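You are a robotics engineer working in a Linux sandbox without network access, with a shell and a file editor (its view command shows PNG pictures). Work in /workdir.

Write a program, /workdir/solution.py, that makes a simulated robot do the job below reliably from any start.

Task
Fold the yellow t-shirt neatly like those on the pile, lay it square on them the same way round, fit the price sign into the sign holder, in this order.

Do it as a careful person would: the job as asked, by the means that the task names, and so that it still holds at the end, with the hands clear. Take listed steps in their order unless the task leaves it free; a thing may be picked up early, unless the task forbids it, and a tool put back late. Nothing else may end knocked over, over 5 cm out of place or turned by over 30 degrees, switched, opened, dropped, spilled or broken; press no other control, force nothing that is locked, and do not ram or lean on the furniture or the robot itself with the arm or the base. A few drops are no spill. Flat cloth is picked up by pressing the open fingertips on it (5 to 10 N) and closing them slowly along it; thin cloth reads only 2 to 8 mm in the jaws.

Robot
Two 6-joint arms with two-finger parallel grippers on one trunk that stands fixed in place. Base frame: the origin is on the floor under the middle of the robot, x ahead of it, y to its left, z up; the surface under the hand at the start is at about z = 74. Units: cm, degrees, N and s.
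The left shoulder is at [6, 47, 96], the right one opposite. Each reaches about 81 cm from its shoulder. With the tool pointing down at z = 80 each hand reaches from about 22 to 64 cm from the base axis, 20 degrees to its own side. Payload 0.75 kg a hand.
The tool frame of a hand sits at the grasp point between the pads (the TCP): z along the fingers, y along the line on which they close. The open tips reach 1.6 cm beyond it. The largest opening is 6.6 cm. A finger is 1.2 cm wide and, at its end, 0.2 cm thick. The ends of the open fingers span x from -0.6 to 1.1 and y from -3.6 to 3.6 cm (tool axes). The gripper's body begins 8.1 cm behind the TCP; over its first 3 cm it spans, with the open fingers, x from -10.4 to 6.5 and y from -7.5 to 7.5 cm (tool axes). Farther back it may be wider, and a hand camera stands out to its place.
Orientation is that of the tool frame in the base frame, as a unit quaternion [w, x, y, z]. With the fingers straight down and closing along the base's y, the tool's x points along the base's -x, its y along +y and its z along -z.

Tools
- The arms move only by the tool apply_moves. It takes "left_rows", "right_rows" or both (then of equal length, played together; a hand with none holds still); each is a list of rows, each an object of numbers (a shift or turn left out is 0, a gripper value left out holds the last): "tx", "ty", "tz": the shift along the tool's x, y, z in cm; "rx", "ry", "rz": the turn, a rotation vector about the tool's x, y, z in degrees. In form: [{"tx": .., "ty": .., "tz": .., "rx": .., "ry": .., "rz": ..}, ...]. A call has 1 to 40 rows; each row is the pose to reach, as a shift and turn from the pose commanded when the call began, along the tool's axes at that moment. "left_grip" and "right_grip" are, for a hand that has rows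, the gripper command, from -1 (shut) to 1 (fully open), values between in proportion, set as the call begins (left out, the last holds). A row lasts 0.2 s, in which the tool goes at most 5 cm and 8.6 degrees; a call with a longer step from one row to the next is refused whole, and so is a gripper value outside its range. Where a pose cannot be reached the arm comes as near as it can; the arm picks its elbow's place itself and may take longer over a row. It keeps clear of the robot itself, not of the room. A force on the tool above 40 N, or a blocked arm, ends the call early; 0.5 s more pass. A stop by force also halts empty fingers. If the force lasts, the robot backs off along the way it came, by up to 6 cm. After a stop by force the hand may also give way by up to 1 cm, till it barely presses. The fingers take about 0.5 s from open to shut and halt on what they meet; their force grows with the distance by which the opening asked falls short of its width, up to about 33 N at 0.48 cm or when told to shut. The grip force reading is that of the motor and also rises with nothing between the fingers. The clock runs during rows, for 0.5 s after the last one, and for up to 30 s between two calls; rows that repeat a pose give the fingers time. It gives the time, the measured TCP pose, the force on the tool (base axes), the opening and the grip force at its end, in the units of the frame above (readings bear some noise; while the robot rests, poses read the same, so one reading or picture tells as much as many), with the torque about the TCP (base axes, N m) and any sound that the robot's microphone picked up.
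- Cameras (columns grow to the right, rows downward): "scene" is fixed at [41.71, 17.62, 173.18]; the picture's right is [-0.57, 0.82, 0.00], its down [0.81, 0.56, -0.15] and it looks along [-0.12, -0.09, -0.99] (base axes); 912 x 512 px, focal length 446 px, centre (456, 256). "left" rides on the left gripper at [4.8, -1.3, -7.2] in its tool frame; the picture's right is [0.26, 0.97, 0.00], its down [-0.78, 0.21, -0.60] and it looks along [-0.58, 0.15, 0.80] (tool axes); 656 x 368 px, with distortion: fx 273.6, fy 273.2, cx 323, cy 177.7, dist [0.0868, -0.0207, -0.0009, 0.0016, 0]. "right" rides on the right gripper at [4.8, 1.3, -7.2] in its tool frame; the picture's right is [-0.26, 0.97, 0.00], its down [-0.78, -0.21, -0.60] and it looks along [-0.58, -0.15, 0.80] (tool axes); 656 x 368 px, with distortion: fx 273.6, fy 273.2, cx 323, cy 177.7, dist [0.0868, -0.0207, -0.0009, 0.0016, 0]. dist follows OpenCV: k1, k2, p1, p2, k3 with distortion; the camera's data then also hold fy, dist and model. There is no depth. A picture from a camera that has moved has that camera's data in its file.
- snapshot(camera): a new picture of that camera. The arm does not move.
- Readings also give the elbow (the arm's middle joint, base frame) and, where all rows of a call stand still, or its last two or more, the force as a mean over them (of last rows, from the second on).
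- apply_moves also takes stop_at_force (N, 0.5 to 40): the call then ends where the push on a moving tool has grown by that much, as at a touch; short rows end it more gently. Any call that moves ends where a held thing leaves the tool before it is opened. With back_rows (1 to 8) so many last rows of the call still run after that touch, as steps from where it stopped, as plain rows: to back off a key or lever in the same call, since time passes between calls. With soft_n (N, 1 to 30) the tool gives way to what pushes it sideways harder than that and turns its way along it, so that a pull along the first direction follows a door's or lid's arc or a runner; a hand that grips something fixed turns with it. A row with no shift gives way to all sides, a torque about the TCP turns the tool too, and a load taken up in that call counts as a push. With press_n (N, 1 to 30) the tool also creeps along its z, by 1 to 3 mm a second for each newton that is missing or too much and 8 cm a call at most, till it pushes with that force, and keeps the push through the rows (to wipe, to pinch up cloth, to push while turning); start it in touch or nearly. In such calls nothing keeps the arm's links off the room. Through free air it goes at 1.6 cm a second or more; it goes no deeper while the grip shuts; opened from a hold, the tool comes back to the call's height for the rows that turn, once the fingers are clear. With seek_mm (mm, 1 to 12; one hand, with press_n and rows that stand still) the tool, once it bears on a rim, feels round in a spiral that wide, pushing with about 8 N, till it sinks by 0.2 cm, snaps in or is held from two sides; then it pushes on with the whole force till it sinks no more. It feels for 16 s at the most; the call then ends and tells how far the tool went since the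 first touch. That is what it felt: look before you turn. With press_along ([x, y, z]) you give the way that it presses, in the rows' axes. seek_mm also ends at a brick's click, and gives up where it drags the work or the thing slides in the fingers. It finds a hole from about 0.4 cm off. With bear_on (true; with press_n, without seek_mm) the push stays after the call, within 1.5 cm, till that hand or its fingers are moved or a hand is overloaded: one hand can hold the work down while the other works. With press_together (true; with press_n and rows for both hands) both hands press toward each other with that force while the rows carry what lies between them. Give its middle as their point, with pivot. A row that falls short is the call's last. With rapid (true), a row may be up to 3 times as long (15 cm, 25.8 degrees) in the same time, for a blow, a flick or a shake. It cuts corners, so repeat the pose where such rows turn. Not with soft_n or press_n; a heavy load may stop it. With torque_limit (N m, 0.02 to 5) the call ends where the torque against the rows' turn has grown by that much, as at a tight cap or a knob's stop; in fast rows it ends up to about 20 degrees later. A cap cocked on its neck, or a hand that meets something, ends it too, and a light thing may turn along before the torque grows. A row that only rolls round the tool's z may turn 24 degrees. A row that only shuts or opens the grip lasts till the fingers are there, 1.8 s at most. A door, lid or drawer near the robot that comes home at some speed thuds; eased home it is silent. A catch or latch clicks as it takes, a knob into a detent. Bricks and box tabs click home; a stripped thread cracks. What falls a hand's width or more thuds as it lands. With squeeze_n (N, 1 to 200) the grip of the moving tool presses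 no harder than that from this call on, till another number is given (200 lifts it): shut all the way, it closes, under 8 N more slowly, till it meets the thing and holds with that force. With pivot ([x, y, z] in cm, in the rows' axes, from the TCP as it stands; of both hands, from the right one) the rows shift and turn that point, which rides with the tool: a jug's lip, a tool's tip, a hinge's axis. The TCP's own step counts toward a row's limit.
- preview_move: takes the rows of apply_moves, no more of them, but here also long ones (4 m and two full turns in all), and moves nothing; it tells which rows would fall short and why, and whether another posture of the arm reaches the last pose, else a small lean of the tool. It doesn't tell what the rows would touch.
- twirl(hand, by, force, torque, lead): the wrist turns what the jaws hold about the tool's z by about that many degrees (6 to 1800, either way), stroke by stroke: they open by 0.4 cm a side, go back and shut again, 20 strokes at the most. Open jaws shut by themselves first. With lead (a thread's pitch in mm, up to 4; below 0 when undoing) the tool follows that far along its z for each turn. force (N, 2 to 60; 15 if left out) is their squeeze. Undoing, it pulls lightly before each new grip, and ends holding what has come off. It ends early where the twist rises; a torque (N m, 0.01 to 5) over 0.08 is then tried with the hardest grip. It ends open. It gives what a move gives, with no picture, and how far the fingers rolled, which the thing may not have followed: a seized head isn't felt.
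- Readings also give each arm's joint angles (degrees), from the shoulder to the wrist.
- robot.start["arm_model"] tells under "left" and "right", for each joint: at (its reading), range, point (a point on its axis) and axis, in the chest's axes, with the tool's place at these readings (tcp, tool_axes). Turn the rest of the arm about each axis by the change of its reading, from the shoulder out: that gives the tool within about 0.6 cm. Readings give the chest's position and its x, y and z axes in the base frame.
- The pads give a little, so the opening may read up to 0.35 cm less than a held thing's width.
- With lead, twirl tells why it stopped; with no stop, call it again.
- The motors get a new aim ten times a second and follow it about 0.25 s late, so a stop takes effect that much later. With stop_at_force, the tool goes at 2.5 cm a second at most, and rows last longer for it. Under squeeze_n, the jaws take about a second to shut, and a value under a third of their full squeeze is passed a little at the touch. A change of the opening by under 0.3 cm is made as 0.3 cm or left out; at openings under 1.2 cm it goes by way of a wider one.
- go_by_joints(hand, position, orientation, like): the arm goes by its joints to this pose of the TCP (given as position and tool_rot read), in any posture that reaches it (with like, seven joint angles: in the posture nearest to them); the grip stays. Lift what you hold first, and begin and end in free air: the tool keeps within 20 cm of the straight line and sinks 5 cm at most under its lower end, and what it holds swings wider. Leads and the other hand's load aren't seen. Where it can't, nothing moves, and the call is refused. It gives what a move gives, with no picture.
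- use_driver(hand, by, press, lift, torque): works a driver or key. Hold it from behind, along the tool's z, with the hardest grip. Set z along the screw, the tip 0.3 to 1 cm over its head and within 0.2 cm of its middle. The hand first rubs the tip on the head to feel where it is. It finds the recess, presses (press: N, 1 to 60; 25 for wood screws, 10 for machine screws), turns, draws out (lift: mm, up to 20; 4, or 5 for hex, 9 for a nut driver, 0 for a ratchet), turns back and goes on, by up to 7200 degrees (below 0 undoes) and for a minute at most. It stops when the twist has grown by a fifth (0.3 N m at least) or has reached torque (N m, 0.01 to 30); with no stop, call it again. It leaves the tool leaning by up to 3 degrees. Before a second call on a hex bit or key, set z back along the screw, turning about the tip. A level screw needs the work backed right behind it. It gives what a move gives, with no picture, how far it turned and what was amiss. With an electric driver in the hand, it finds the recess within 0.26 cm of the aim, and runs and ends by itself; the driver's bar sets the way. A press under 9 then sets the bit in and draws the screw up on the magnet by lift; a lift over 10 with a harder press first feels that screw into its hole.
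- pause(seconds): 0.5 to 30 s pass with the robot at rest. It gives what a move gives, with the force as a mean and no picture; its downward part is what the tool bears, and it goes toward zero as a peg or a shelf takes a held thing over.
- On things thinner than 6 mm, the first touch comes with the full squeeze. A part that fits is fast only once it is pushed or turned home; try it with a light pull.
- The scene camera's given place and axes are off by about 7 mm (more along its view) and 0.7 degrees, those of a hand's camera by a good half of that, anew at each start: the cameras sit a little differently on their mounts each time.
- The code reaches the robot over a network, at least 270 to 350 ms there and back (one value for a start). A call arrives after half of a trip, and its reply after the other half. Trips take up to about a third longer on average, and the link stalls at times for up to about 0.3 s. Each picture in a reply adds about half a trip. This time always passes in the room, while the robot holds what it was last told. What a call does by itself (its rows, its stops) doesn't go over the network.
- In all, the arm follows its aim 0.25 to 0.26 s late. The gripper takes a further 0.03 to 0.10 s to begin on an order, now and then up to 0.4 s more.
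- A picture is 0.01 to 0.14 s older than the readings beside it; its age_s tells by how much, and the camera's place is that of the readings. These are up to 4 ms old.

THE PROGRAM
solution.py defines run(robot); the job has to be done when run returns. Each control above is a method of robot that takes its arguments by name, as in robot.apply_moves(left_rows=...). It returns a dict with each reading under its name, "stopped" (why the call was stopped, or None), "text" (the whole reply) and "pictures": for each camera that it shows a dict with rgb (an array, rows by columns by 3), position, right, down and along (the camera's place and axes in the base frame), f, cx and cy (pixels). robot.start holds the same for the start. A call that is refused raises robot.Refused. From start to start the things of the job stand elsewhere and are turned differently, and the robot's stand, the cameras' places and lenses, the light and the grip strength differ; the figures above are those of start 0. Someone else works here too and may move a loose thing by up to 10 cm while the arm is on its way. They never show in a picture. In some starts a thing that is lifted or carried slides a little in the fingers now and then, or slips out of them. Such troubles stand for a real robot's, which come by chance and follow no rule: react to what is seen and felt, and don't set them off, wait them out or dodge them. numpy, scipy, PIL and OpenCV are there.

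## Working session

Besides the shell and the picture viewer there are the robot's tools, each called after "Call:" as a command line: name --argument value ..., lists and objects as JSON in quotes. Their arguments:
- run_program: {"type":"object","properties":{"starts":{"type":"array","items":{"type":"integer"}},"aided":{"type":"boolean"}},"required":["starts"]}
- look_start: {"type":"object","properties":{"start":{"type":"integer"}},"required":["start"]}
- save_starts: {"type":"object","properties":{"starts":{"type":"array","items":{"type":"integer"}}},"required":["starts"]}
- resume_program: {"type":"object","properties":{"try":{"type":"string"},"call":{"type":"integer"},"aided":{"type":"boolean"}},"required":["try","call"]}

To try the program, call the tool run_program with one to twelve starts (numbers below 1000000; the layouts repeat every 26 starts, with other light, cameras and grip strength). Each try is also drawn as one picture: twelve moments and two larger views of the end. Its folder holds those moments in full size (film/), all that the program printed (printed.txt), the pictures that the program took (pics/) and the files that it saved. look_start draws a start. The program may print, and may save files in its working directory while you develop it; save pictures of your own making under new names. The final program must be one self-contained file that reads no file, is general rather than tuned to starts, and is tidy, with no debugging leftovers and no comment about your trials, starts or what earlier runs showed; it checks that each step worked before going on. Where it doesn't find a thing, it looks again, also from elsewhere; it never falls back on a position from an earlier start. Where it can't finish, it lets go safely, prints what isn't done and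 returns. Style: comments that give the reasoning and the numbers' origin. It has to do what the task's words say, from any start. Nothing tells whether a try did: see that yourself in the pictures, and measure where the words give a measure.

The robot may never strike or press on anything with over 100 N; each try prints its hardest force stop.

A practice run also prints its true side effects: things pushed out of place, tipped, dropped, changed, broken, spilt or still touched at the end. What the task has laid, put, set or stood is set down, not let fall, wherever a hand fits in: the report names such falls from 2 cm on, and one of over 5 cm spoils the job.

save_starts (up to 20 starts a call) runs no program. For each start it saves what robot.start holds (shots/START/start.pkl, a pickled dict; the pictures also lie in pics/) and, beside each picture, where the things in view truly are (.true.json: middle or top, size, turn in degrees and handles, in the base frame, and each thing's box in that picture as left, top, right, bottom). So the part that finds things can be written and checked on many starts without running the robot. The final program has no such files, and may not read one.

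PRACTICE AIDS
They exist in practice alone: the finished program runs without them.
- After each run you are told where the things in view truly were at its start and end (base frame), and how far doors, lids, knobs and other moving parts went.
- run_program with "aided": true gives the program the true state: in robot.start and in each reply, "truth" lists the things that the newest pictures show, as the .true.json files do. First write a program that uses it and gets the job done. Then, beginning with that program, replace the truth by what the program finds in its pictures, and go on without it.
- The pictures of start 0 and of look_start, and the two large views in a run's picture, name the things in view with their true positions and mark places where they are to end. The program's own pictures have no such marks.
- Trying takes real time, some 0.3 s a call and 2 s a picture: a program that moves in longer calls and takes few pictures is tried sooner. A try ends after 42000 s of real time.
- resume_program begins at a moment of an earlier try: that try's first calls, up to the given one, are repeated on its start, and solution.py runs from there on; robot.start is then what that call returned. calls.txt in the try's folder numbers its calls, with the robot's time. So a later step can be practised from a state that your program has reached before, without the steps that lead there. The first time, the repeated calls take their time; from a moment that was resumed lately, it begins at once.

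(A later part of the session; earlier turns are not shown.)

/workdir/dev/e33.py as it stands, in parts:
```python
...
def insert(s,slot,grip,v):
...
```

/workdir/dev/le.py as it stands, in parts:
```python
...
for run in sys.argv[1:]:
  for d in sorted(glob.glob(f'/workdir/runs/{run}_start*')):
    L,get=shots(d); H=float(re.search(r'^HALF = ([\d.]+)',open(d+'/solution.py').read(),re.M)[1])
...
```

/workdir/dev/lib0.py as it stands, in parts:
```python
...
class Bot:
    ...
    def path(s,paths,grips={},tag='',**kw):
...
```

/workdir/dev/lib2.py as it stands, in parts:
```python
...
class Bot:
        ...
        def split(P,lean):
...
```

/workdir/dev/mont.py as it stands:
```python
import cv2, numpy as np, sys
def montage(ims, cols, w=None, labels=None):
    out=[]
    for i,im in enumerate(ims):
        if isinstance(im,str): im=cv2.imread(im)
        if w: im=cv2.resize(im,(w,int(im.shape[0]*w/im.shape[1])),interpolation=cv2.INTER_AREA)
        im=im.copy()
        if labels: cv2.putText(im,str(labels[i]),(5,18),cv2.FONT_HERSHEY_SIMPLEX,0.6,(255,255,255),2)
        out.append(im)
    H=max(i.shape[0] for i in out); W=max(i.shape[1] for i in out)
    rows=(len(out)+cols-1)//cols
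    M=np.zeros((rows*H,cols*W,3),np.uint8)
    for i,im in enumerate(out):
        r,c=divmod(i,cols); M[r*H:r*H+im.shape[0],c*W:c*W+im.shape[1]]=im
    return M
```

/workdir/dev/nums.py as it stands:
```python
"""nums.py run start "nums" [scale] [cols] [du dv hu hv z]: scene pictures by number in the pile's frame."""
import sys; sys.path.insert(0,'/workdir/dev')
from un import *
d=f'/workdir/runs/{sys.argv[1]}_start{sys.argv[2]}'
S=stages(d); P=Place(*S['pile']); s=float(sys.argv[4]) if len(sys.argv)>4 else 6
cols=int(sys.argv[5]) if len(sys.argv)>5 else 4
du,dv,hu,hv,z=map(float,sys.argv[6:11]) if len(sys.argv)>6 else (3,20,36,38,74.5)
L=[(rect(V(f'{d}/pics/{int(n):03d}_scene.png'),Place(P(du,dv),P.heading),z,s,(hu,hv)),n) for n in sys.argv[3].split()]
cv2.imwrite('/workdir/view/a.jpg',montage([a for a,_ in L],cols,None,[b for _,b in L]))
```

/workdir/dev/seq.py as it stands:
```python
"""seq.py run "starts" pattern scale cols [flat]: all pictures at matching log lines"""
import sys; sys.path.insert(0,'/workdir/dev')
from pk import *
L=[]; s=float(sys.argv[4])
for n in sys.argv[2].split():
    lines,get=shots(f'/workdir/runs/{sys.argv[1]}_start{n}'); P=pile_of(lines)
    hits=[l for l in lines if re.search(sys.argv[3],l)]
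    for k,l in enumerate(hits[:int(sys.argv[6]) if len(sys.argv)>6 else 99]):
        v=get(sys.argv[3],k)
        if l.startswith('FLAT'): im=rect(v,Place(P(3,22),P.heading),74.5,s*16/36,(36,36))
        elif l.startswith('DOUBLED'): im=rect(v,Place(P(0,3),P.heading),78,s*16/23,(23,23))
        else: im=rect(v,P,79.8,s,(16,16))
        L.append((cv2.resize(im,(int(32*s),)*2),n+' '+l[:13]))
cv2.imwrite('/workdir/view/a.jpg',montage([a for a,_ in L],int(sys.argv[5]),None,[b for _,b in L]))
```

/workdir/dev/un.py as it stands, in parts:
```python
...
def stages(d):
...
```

```bash
cd /workdir && cat src/dev.py; cat mk.sh; ls exp* src 2>/dev/null | head -60
```

```text
import time, pickle, sys
np.set_printoptions(linewidth=400,suppress=True); _F=open('log.txt','w'); _T0=time.time(); _N=[0]
def log(*a): print(*[np.round(x,2) if isinstance(x,(np.ndarray,float)) else x for x in a],file=_F,flush=True)
Place.__repr__=lambda s:'(%.1f %.1f h%.1f)'%(s.origin[0],s.origin[1],s.heading)
def _note(s,hands):
    L=s.reply; f=sys._getframe(1)
    while isinstance(f.f_locals.get('self'),Arms) and f.f_code.co_name not in('park',): f=f.f_back
    extra=[l[:150] for l in L['text'].split('\n') if l and not l.startswith(('clock','left_','right_','chest','stops so far')) and 'joints allow' not in l]
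    log(f"[{_N[0]} {f.f_code.co_name} t={L['clock']} w={time.time()-_T0:.0f}]",' | '.join(f"{h[0]} {np.round(L[h+'_position'],1)} e{np.round(s.lag(h),1)} F{np.round(L[h+'_ft_force']).astype(int)} o{L[h+'_opening']} g{L[h+'_grip_force']} q{np.round(L[h+'_joint angles'][3:]).astype(int)}" for h in hands),extra or '')
Arms.note=_note
def balls(q): return np.array([(0,0,.8,q[0]),(0,0,-2,q[1]),(0,0,-5,q[2])]+[(0,y,-q[3],q[4]) for y in np.linspace(-q[5],q[5],5)]+[(-q[6],y,-q[7],q[8]) for y in(-1,1)]+[(-5,0,-11,q[9]),(q[10],0,-q[11],q[12])]+[(0,0,-z,q[13]) for z in(13,16,19,22)])
BS=[balls([.8,1.5,2.2,9.5,2,5.5,8.2,8.5,2.5,2,4.5,9,2,3.]),balls([0.8,1.2,2.1,8.4,1.5,5.1,8.4,11.,1.2,1.9,4.2,9.,1.7,4.9])]
def gap(a,b):
    return min((np.linalg.norm((a[0]+a[1].apply(B[:,:3]))[:,None]-(b[0]+b[1].apply(B[:,:3])),axis=-1)-B[:,3][:,None]-B[:,3]).min() for B in BS)
_play=Arms.play
def play(self,rows,*a,**k):
    for h,p in rows.items():
        m=min(posture(h,*q)[0] for q in p)
        if m<0: log('   REACH',_N[0]+1,h,round(m,1))
    n=len(next(iter(rows.values()))); g=[gap(*[rows[h][i] if h in rows else self.aimed[h] for h in HANDS]) for i in range(0,n,2)]
    if min(g)<1: log('   GAP',_N[0]+1,round(min(g),1),int(np.argmin(g))*2,n)
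    return _play(self,rows,*a,**k)
Arms.play=play
TRUTH={}
class Spy:
    def __init__(s,r): s.r=r; s.start=r.start; s.Refused=r.Refused; s.keep(r.start); s.saved=[]; s.last=r.start
    def keep(s,res):
        T={}
        for t in res.get('truth') or []: T.setdefault(t['name'],[]).append(t)
        TRUTH.update(T); return T
    def __getattr__(s,k):
        def f(**a):
            res=getattr(s.r,k)(**a); _N[0]+=1
            if 'left_position' in res: s.last=res
            if k=='snapshot':
                T=s.keep(res); s.saved.append({'n':_N[0],'camera':a['camera'],'truth':T,**{q:v for q,v in s.last.items() if q not in('pictures','truth','text')}}); pickle.dump(s.saved,open('snaps.pkl','wb'))
                log('  snap',_N[0],a['camera'],*([('own',t['own_corners'],t['neck'],t['top_z']) for t in T.get('yellow t-shirt',[])] if a['camera']=='scene' else [(t['centre'],t['yaw'],t['tilt']) for t in T.get('price sign',[])]),*[(t['centre'][:2],t['yaw']+90) for t in T.get('folded yellow t-shirt',[])])
            return res
        return f
_run=run
def run(robot):
    try: main(Spy(robot))
    except Exception as e:
        import traceback; log(traceback.format_exc()); print('EXC',repr(e)[:200])
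def cheat(self,spots,cloth):
    t=TRUTH.get('yellow t-shirt')
    if t:
        o=np.array(t[0]['own_corners'])*vec(1,1,0); log('TIPS %.1f %.1f'%(np.linalg.norm(spots['right']-o[2]),np.linalg.norm(spots['left']-o[3])))
    return spots
Job.cheat=cheat
Job.force=lambda s,what,count:False
def rel(P):
    t=TRUTH.get('yellow t-shirt')
    if not t: return
    t=t[0]; c=P.to_own(np.array(t['corners']))[:,:2]; c=c[np.argsort(np.arctan2(c[:,1],c[:,0]))]
    log('   REL',P.to_own(np.array(t['own_corners']+[t['neck']]))[:,:2].ravel().round(1).tolist(),c.ravel().round(1).tolist(),t['top_z'])
def state(j,tag,P=None):
    v=next(j.views()); log('STATE',tag,TRUTH.get('yellow t-shirt',[0])[0])
    if P: rel(P)
    return v
Job.spoil=lambda s,g:g
#!/bin/sh
cd /workdir; cat src/p1.py src/p2.py src/p3.py src/p4.py src/p5.py src/p6.py src/dev.py dev/$1.py > solution.py
src:
dev.py
p1.py
p2.py
p3.py
p4.py
p5.py
p6.py
```

```bash
cd /workdir; python3 dev/nums.py 054 309 "192 208 210 219 221 255" 17 2 3 2 14 24 78
```

```text
(no output)
```

View /workdir/view/a.jpg

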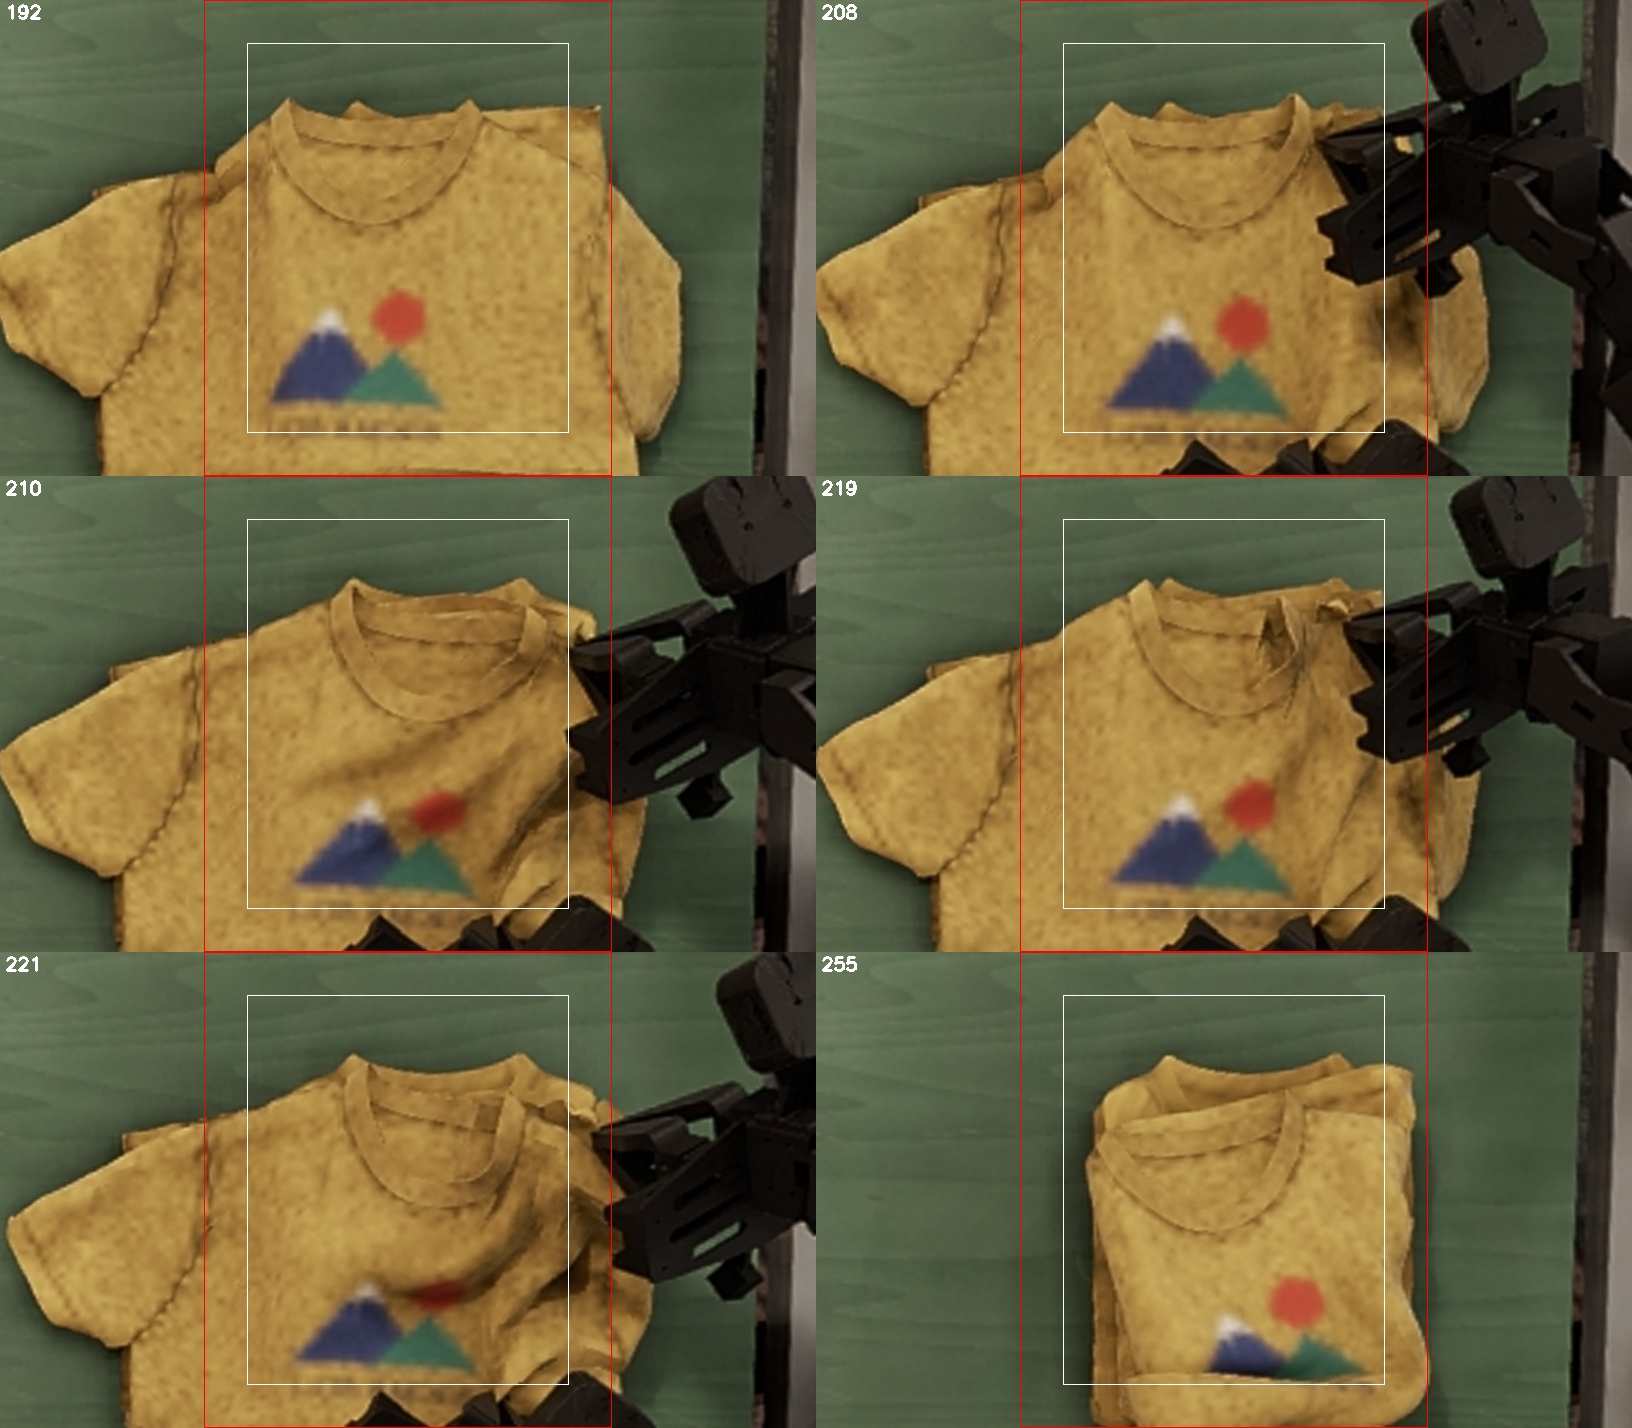

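```bash
cd /workdir && for d in runs/053_* runs/050_* runs/048_* runs/046_*; do echo -n "$d: "; grep -hE "^HEM" $d/log.txt | awk '{printf "(%s %s %s) ",$2,$3,$4}'; echo; done; cat dev/hh.py
```

```text
runs/053_start210: (34.38 8.06 0.38) 
runs/053_start212: (30.94 9.88 0.32) 
runs/053_start231: (31.06 0.0 0.34) (35.19 0.0 0.34) 
runs/053_start233: (41.44 7.0 0.34) 
runs/053_start235: (37.19 5.75 0.37) 
runs/053_start242: (34.62 6.81 0.29) 
runs/053_start244: (38.5 7.19 0.41) 
runs/053_start246: (31.06 8.69 0.29) 
runs/053_start249: 
runs/053_start302: (36.0 5.62 0.3) 
runs/053_start304: (55.19 5.06 0.38) 
runs/053_start305: (38.06 5.06 0.31) 
runs/050_start157: (19.69 6.69 0.23) (19.69 15.44 0.23) 
runs/050_start175: 
runs/050_start224: (21.31 2.0 0.39) (21.31 6.62 0.39) 
runs/050_start235: (15.94 1.12 0.35) (15.94 6.75 0.35) 
runs/050_start243: (21.12 2.12 0.38) (21.12 5.62 0.38) 
runs/050_start244: (27.12 0.12 0.29) (27.12 2.5 0.29) 
runs/050_start253: (21.5 0.0 0.32) (21.5 2.62 0.32) 
runs/050_start287: (19.81 4.62 0.37) (19.81 11.56 0.37) 
runs/050_start302: (29.19 0.0 0.27) (29.19 0.06 0.27) (29.44 0.0 0.33) (29.44 3.12 0.33) 
runs/050_start304: (17.69 1.56 0.43) (17.69 4.12 0.43) 
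runs/050_start305: (16.38 0.31 0.41) (16.38 0.62 0.41) (16.25 0.0 0.44) (16.25 0.5 0.44) 
runs/050_start310: (19.0 1.31 0.38) (19.0 5.5 0.38) 
runs/048_start246: (25.94 4.94 0.28) 
runs/048_start247: 
runs/048_start249: (21.56 5.12 0.4) 
runs/048_start250: (32.75 10.25 0.47) 
runs/048_start251: (19.12 4.38 0.31) 
runs/048_start253: (9.31 0.56 0.4) 
runs/048_start256: (0.0 0.0 0.39) 
runs/048_start259: (23.44 2.5 0.3) 
runs/048_start261: (24.62 5.31 0.36) 
runs/048_start268: (21.12 6.62 0.23) 
runs/048_start270: (19.81 1.75 0.38) 
runs/048_start287: 
runs/046_start210: (16.12 4.88 0.38) 
runs/046_start212: (20.19 5.94 0.41) 
runs/046_start213: (0.0 0.0 0.29) (0.0 0.0 0.32) (0.0 0.0 0.64) 
runs/046_start216: (28.25 9.94 0.29) 
runs/046_start217: (13.5 2.75 0.35) (13.5 4.56 0.38) 
runs/046_start221: (31.94 4.44 0.39) 
runs/046_start224: (16.88 6.69 0.31) (16.88 6.56 0.45) 
runs/046_start225: (22.31 3.5 0.38) 
runs/046_start226: (17.81 7.25 0.38) 
runs/046_start227: (28.75 3.75 0.35) 
runs/046_start231: (18.31 1.62 0.27) (18.31 2.12 0.27) (18.31 3.38 0.34) 
runs/046_start233: (20.44 2.88 0.3) (20.44 4.38 0.42) 
"""hh.py run "starts": pictures between doubled and packet in the pile frame"""
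import sys; sys.path.insert(0,'/workdir/dev')
from un import *
L=[]
for n in sys.argv[2].split():
    d=f'/workdir/runs/{sys.argv[1]}_start{n}'; S=stages(d); P=Place(*S['pile']); fs=sorted(glob.glob(d+'/pics/*_scene.png'))
    i,j=fs.index(S['doubled']),fs.index(S['packet'])
    for f in [fs[i]]+fs[i+2:j]: L.append((rect(V(f),P,77,8,(20,28)),n+' '+f.split('/')[-1][:3]))
cv2.imwrite('/workdir/view/a.jpg',montage([a for a,_ in L],4,None,[b for _,b in L]))
```

```bash
cd /workdir && cat > dev/hn.py <<'E'
import sys; sys.path.insert(0,'/workdir/dev')
from un import *
for run in sys.argv[1:]:
  for d in sorted(glob.glob(f'/workdir/runs/{run}_start*')):
    S=stages(d)
    if 'packet' not in S: print(d[-12:],'-'); continue
    fs=sorted(glob.glob(d+'/pics/*_scene.png'))
    i,j=fs.index(S['doubled']),fs.index(S['packet'])
    print(d[-12:],[f.split('/')[-1][:3] for f in fs[i:j+1]])
E
python3 dev/hn.py 047 049 054; python3 dev/hh.py 049 "302 305 304"
```

```text
047_start234 ['122', '124', '146', '170']
047_start235 ['163', '165', '182', '206']
047_start236 ['124', '126', '139', '163']
047_start237 ['119', '121', '137', '147', '171']
047_start238 ['155', '157', '170', '193']
047_start239 ['152', '154', '169', '193']
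047_start240 ['114', '116', '129', '153']
047_start241 ['119', '121', '137', '149', '159', '183']
047_start242 ['123', '125', '140', '164']
047_start243 ['133', '135', '148', '172']
047_start244 ['112', '114', '127', '137', '147', '171']
047_start245 ['109', '111', '124', '134', '158']
049_start298 ['154', '155', '157', '172', '196']
049_start299 ['157', '158', '160', '171', '195']
049_start300 ['124', '125', '127', '142', '166']
049_start301 ['149', '150', '152', '167', '190']
049_start302 ['117', '118', '120', '145', '169']
049_start303 ['152', '153', '155', '168', '192']
049_start304 ['160', '161', '162', '166', '168', '178', '201']
049_start305 ['138', '139', '141', '161', '195']
049_start306 ['124', '125', '127', '140', '164']
049_start307 ['121', '122', '124', '139', '163']
049_start308 ['120', '121', '123', '136', '160']
049_start310 ['159', '160', '162', '175', '199']
054_start309 ['191', '192', '194', '208', '210', '219', '221', '255']
054_start311 ['215', '216', '218', '227', '229', '254']
054_start312 ['145', '146', '148', '160', '162', '187']
054_start313 ['178', '179', '181', '195', '197', '221']
054_start314 -
054_start315 ['142', '143', '145', '159', '161', '186']
054_start316 ['189', '190', '192', '206', '208', '232']
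054_start317 ['180', '181', '183', '197', '199', '223']
054_start318 ['141', '142', '144', '156', '158', '183']
054_start319 ['145', '146', '148', '162', '164', '189']
054_start320 ['142', '143', '145', '159', '161', '186']
054_start321 ['140', '141', '143', '155', '157', '182']
```

View /workdir/view/a.jpg

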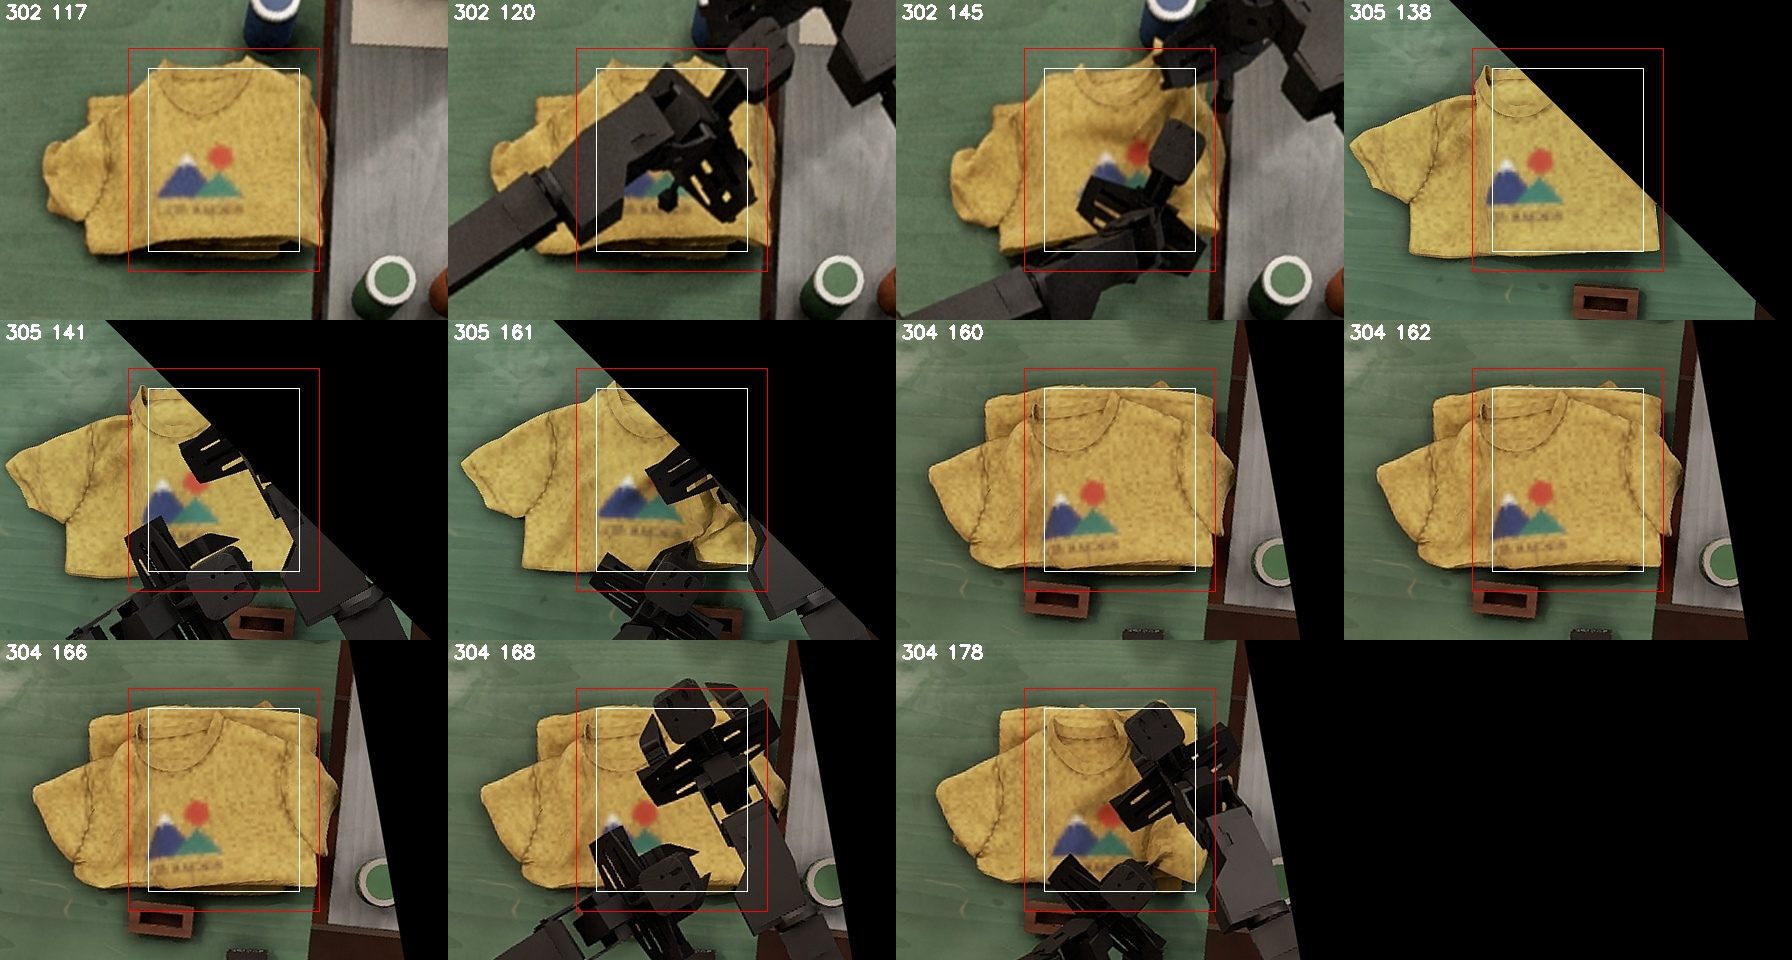

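```bash
cd /workdir && grep -nE "lay |miss|REACH|GAP|HELD|GRIP|HEM|STATE|REL" runs/053_start231/log.txt | cut -c1-250 | sed -n '/HELD AT/,$p' | head -60; grep -E "HEM" runs/053_*/log.txt | cut -c1-100; python3 dev/seq.py 053 "231" "^(FLAT \(|DOUBLED \(|STATE laid)" 14 4 4; cp view/a.jpg view/b.jpg;  python3 dev/seq.py 046 "231" "^(FLAT \(|DOUBLED \(|STATE laid)" 14 4 4; python3 - <<'E'
import cv2,numpy as np
a,b=cv2.imread('/workdir/view/a.jpg'),cv2.imread('/workdir/view/b.jpg')
w=max(a.shape[1],b.shape[1]); p=lambda i:np.pad(i,((0,0),(0,w-i.shape[1]),(0,0)))
cv2.imwrite('/workdir/view/a.jpg',np.vstack([p(b),p(a)]))
E
```

```text
242:HELD AT [ 3.46 -8.   79.23] [20.34 -7.77 79.08] [-8.29 -3.95 79.23] [ 8.6  -3.82 79.08] {'right': np.float64(35.94627366557019), 'left': np.float64(-38.16739699141309)}
246:HEM 31.06 0.0 0.34 [-3.82 -0.23  9.11]
257:GRIP right [(0.46, 10.0), (0.34, 33.3)]
261:HEM 35.19 0.0 0.34 [-3.85 -0.08  9.22]
270:GRIP right [(0.42, 33.2)]
274:   miss [ 1.31 -2.06 -1.91] [ 1.34  1.04 -0.85]
276:   miss [-0.45 -0.04 -1.83] [-0.41 -0.17 -0.14]
278:   miss [-0.34  0.44 -0.35] [-0.25 -0.27  0.02]
280:   miss [-0.21  0.13 -0.19] [ 0.02 -0.11  0.36]
282:   miss [-0.07  0.08 -0.18] [0.12 0.14 0.21]
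284:   miss [ 0.09 -0.03 -0.06] [0.16 0.14 0.23]
286:   miss [0.08 0.46 2.63] [-0.07  0.51  0.78]
288:   miss [-0.34  0.18 -0.56] [-0.29 -0.37 -2.57]
290:   miss [ 0.13 -0.01  0.3 ] [-0.03 -0.17 -1.91]
292:   miss [-0.28  0.02  0.22] [-0.5  -0.24 -0.54]
294:   miss [-0.09  0.1   0.08] [-0.28 -0.02 -0.6 ]
296:   miss [ 0.19 -0.38  0.57] [-0.03 -0.1  -0.14]
298:   REACH 224 left -0.3
306:STATE laid {'name': 'yellow t-shirt', 'centre': [55.3, -7.3, 79.3], 'corners': [[49.6, -18.0, 80.2], [68.4, -14.8, 79.5], [63.6, 3.4, 79.2], [43.0, 0.1, 79.0]], 'top_z': 82.1, 'own_corners': [[61.8, -6.7, 78.3], [65.9, -14.2, 78.4], [58.1, -5.8, 
307:   REL [3.7, 0.6, 7.4, -7.1, 0.1, 1.7, -0.6, -2.8, 8.3, 1.1] [-9.1, -10.0, 9.9, -7.8, 6.1, 10.6, -14.6, 8.5] 82.1
runs/053_start210/log.txt:HEM 34.38 8.06 0.38 [-3.9  -0.45 10.04]
runs/053_start212/log.txt:HEM 30.94 9.88 0.32 [-4.12 -0.25  9.56]
runs/053_start231/log.txt:HEM 31.06 0.0 0.34 [-3.82 -0.23  9.11]
runs/053_start231/log.txt:HEM 35.19 0.0 0.34 [-3.85 -0.08  9.22]
runs/053_start233/log.txt:HEM 41.44 7.0 0.34 [-3.8  -0.41  9.18]
runs/053_start235/log.txt:HEM 37.19 5.75 0.37 [-3.8  -0.69  9.36]
runs/053_start242/log.txt:HEM 34.62 6.81 0.29 [-3.89 -0.73  9.8 ]
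runs/053_start244/log.txt:HEM 38.5 7.19 0.41 [-3.62 -1.23  9.4 ]
runs/053_start246/log.txt:HEM 31.06 8.69 0.29 [-3.84 -0.86  9.01]
runs/053_start302/log.txt:HEM 36.0 5.62 0.3 [-3.95 -0.39  9.32]
runs/053_start304/log.txt:HEM 55.19 5.06 0.38 [-3.82 -0.73  9.03]
runs/053_start305/log.txt:HEM 38.06 5.06 0.31 [-3.89 -0.2   9.53]
```

View /workdir/view/a.jpg

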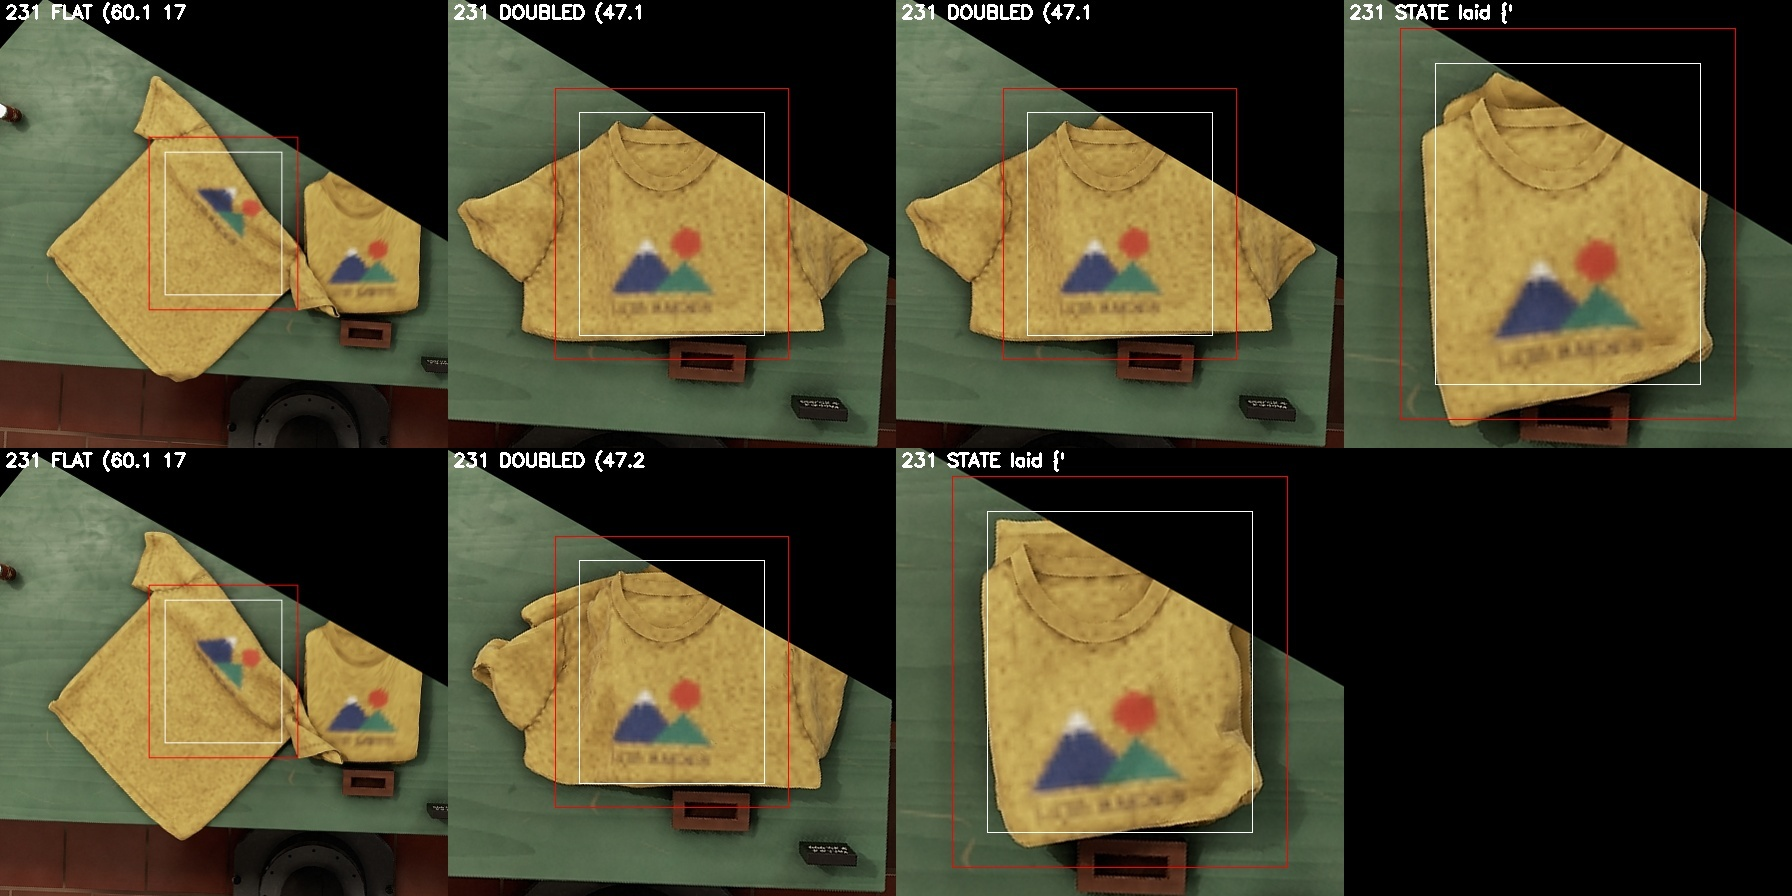

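```bash
cd /workdir && python3 dev/rr.py 053; grep -h "HELD AT" runs/053_*/log.txt | cut -c1-110; sed -n '/^def find_doubled/,/^def find_sun/p' src/p3.py | head -150
```

```text
053_start210 23 [-1.2, 0.4, -2.1, 18.5, 18.0, 8.0, 0.2, -0.7, 0.1, -0.8, 81.5] [[-10.2, -8.2], [8.3, -8.9], [9.5, 9.1], [-12.2, 9.5]] [18.9, 22.9, 2.1]
053_start212 23 [-0.3, 1.0, -3.3, 20.7, 16.1, 9.6, 0.3, 0.3, 0.7, 1.0, 82.3] [[-10.8, -6.1], [9.8, -7.3], [11.0, 8.7], [-11.1, 8.7]] [18.9, 22.9, 2.1]
053_start231 30 [-2.0, 0.6, 4.7, 19.1, 18.8, 8.2, 1.0, -0.1, 0.2, -1.7, 82.1] [[-9.5, -9.5], [9.5, -8.0], [6.3, 10.6], [-14.5, 9.1]] [18.9, 22.9, 2.1]
053_start233 23 [-1.2, 1.0, -2.3, 19.8, 19.9, 9.4, 0.2, 0.1, 0.5, -2.3, 81.4] [[-10.2, -8.1], [9.6, -8.9], [7.7, 10.9], [-11.9, 10.0]] [18.9, 22.9, 2.1]
053_start235 23 [-0.9, 1.1, -0.3, 21.0, 18.2, 8.1, 0.5, -0.5, 0.6, -1.7, 81.3] [[-10.7, -7.6], [10.2, -7.7], [9.3, 10.5], [-12.4, 9.3]] [18.9, 22.9, 2.1]
053_start242 23 [-1.1, 1.4, -0.2, 19.5, 16.0, 8.6, 1.4, -0.3, 0.1, -1.2, 81.8] [[-9.9, -6.6], [9.7, -6.7], [8.9, 9.3], [-13.0, 9.6]] [18.9, 22.9, 2.1]
053_start244 23 [-0.7, 0.6, -4.2, 21.0, 17.4, 9.0, 0.8, -0.0, 0.3, 0.2, 81.8] [[-11.0, -6.5], [10.0, -8.1], [9.9, 9.3], [-11.6, 7.6]] [18.9, 22.9, 2.1]
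053_start246 23 [-0.8, 0.8, -0.3, 20.4, 15.5, 8.6, -0.1, -0.2, 0.4, 0.1, 82.7] [[-10.8, -7.1], [9.6, -7.2], [9.7, 8.3], [-11.5, 9.2]] [18.9, 22.9, 2.1]
053_start302 23 [-1.3, -0.1, -2.8, 19.6, 17.2, 9.1, -1.4, -0.6, 0.0, 0.7, 82.0] [[-11.0, -7.6], [8.6, -8.6], [9.1, 8.6], [-11.9, 7.1]] [18.9, 22.9, 2.1]
053_start304 23 [-1.0, 1.3, 1.3, 22.0, 17.7, 8.2, -0.4, -0.2, 0.1, -1.3, 81.3] [[-10.9, -7.8], [11.1, -7.3], [8.5, 10.2], [-12.6, 10.2]] [18.9, 22.9, 2.1]
053_start305 23 [-0.2, 0.3, -1.7, 18.7, 15.5, 9.9, -0.3, -0.6, 0.1, -0.8, 82.8] [[-9.4, -6.9], [9.3, -7.4], [9.4, 8.1], [-10.1, 7.5]] [18.9, 22.9, 2.1]
mid x y, turn, len, wid, neck x y, pile est x y h, top
[-1.   0.8 -1.7 19.8 17.4  8.6  0.2 -0.2  0.2 -0.8 81.8]
[0.5 0.4 2.4 1.  1.4 0.6 0.7 0.3 0.2 1.  0.5]
HELD AT [ 3.12 -8.24 79.42] [19.94 -8.06 78.97] [-8.26 -2.87 79.42] [ 8.55 -2.12 78.97] {'right': np.float64(3
HELD AT [ 2.8  -8.26 79.2 ] [20.06 -7.55 78.9 ] [-8.   -2.93 79.2 ] [ 9.26 -2.31 78.9 ] {'right': np.float64(3
HELD AT [ 3.46 -8.   79.23] [20.34 -7.77 79.08] [-8.29 -3.95 79.23] [ 8.6  -3.82 79.08] {'right': np.float64(3
HELD AT [ 3.13 -8.24 79.14] [19.9  -8.11 79.06] [-8.66 -3.19 79.14] [ 8.11 -2.78 79.06] {'right': np.float64(3
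HELD AT [ 3.28 -8.32 78.95] [19.58 -7.72 78.99] [-8.79 -4.63 78.95] [ 7.51 -4.24 78.99] {'right': np.float64(4
HELD AT [ 2.73 -8.34 79.22] [19.7  -8.39 79.2 ] [-8.14 -3.59 79.22] [ 8.83 -3.52 79.2 ] {'right': np.float64(4
HELD AT [ 3.   -8.84 79.16] [20.06 -8.41 79.33] [-8.11 -4.2  79.16] [ 8.95 -3.67 79.33] {'right': np.float64(4
HELD AT [ 3.03 -8.22 79.18] [20.03 -7.9  78.98] [-8.2  -3.49 79.18] [ 8.78 -2.66 78.98] {'right': np.float64(4
HELD AT [ 2.81 -8.34 79.16] [20.16 -8.31 79.1 ] [-8.25 -2.95 79.16] [ 9.08 -2.23 79.1 ] {'right': np.float64(3
HELD AT [ 4.21 -8.1  79.24] [19.94 -8.11 79.01] [-8.49 -4.59 79.24] [ 7.22 -5.29 79.01] {'right': np.float64(3
HELD AT [ 3.09 -8.46 79.26] [20.32 -8.29 78.95] [-8.99 -4.83 79.26] [ 8.24 -5.22 78.95] {'right': np.float64(3
def find_doubled(view, guess):
    """The middle of the fold, if the shirt lies doubled about there."""
    chest = fit(view, DOUBLED_LOOK, around(guess, 4, 12), (2, 1, 0.5))
    # The fold lies about half as askew as the print.
    heading = guess.heading + 0.6 * (chest.heading - guess.heading)
    fold = Place(chest(NECK - 14) - way(heading) * (NECK - 14), heading)
    seen, contrast = DOUBLED_LOOK[1].match(view, chest, 1)
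    log('DOUBLED', guess, fold, guess.to_own(fold.origin)[:2], chest.heading - guess.heading, seen, contrast)  #DEV
    return fold if seen > 0.5 and contrast > 0.3 and guess.gap(fold)[0] < 4 else None


def find_collar(view, near, z):
    """The middle of the neck, near that place, or None. The collar's seam shows as a dark line:
    part of an ellipse, whose lowest point is 6.8 cm from the neck."""
    angles = np.radians(np.arange(-68, 41, 3))
    lines = np.array([np.stack([2.7 - (9.5 + out) * np.cos(angles), (6.7 + out) * np.sin(angles), np.full(len(angles), z)], -1)
                      for out in (-0.45, 0, 0.45)])

    def darkness(place):
        inner, seam, outer = view.sample("light", place.to_base(lines))
        return np.nan_to_num(np.clip(np.minimum(inner, outer) - seam, -0.04, 0.08)).mean()

    neck = max((Place(near(*shift), near.heading) for shift in combinations(*[np.arange(-3, 3.1, 0.2)] * 2)), key=darkness)
    log('COLLAR', near.to_own(neck.origin)[:2], round(darkness(neck), 3))  #DEV
    return neck if darkness(neck) > 0.03 else None


def find_packet(view, pile):
    """The place of the folded shirt on the pile, as told by its print; None if that isn't on top."""
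    packet = fit(view, PACKET_LOOK, around(pile, 4, 18), (2, 1, 0.5))
    seen, contrast = PACKET_LOOK[1].match(view, packet, 1)
    log('PACKET', pile.to_own(packet.origin)[:2], packet.heading - pile.heading, contrast)  #DEV
    return packet if seen > 0.5 and contrast > 0.25 else None


def jutting(view, pile):
    """How far cloth juts out beyond the pile's box."""
    cloth = blob_near(view, "cloth", PILE_TOP + 1, pile.origin, 10)
    return np.inf if cloth is None else np.percentile(pile.outside(cloth, PILE_LONG, PILE_WIDE), 99.7)
```

```bash
cd /workdir && python3 dev/un.py 054 "309 311 312 313 315 316 317 318 319 320 321" doubled 9 4
```

```text
(no output)
```

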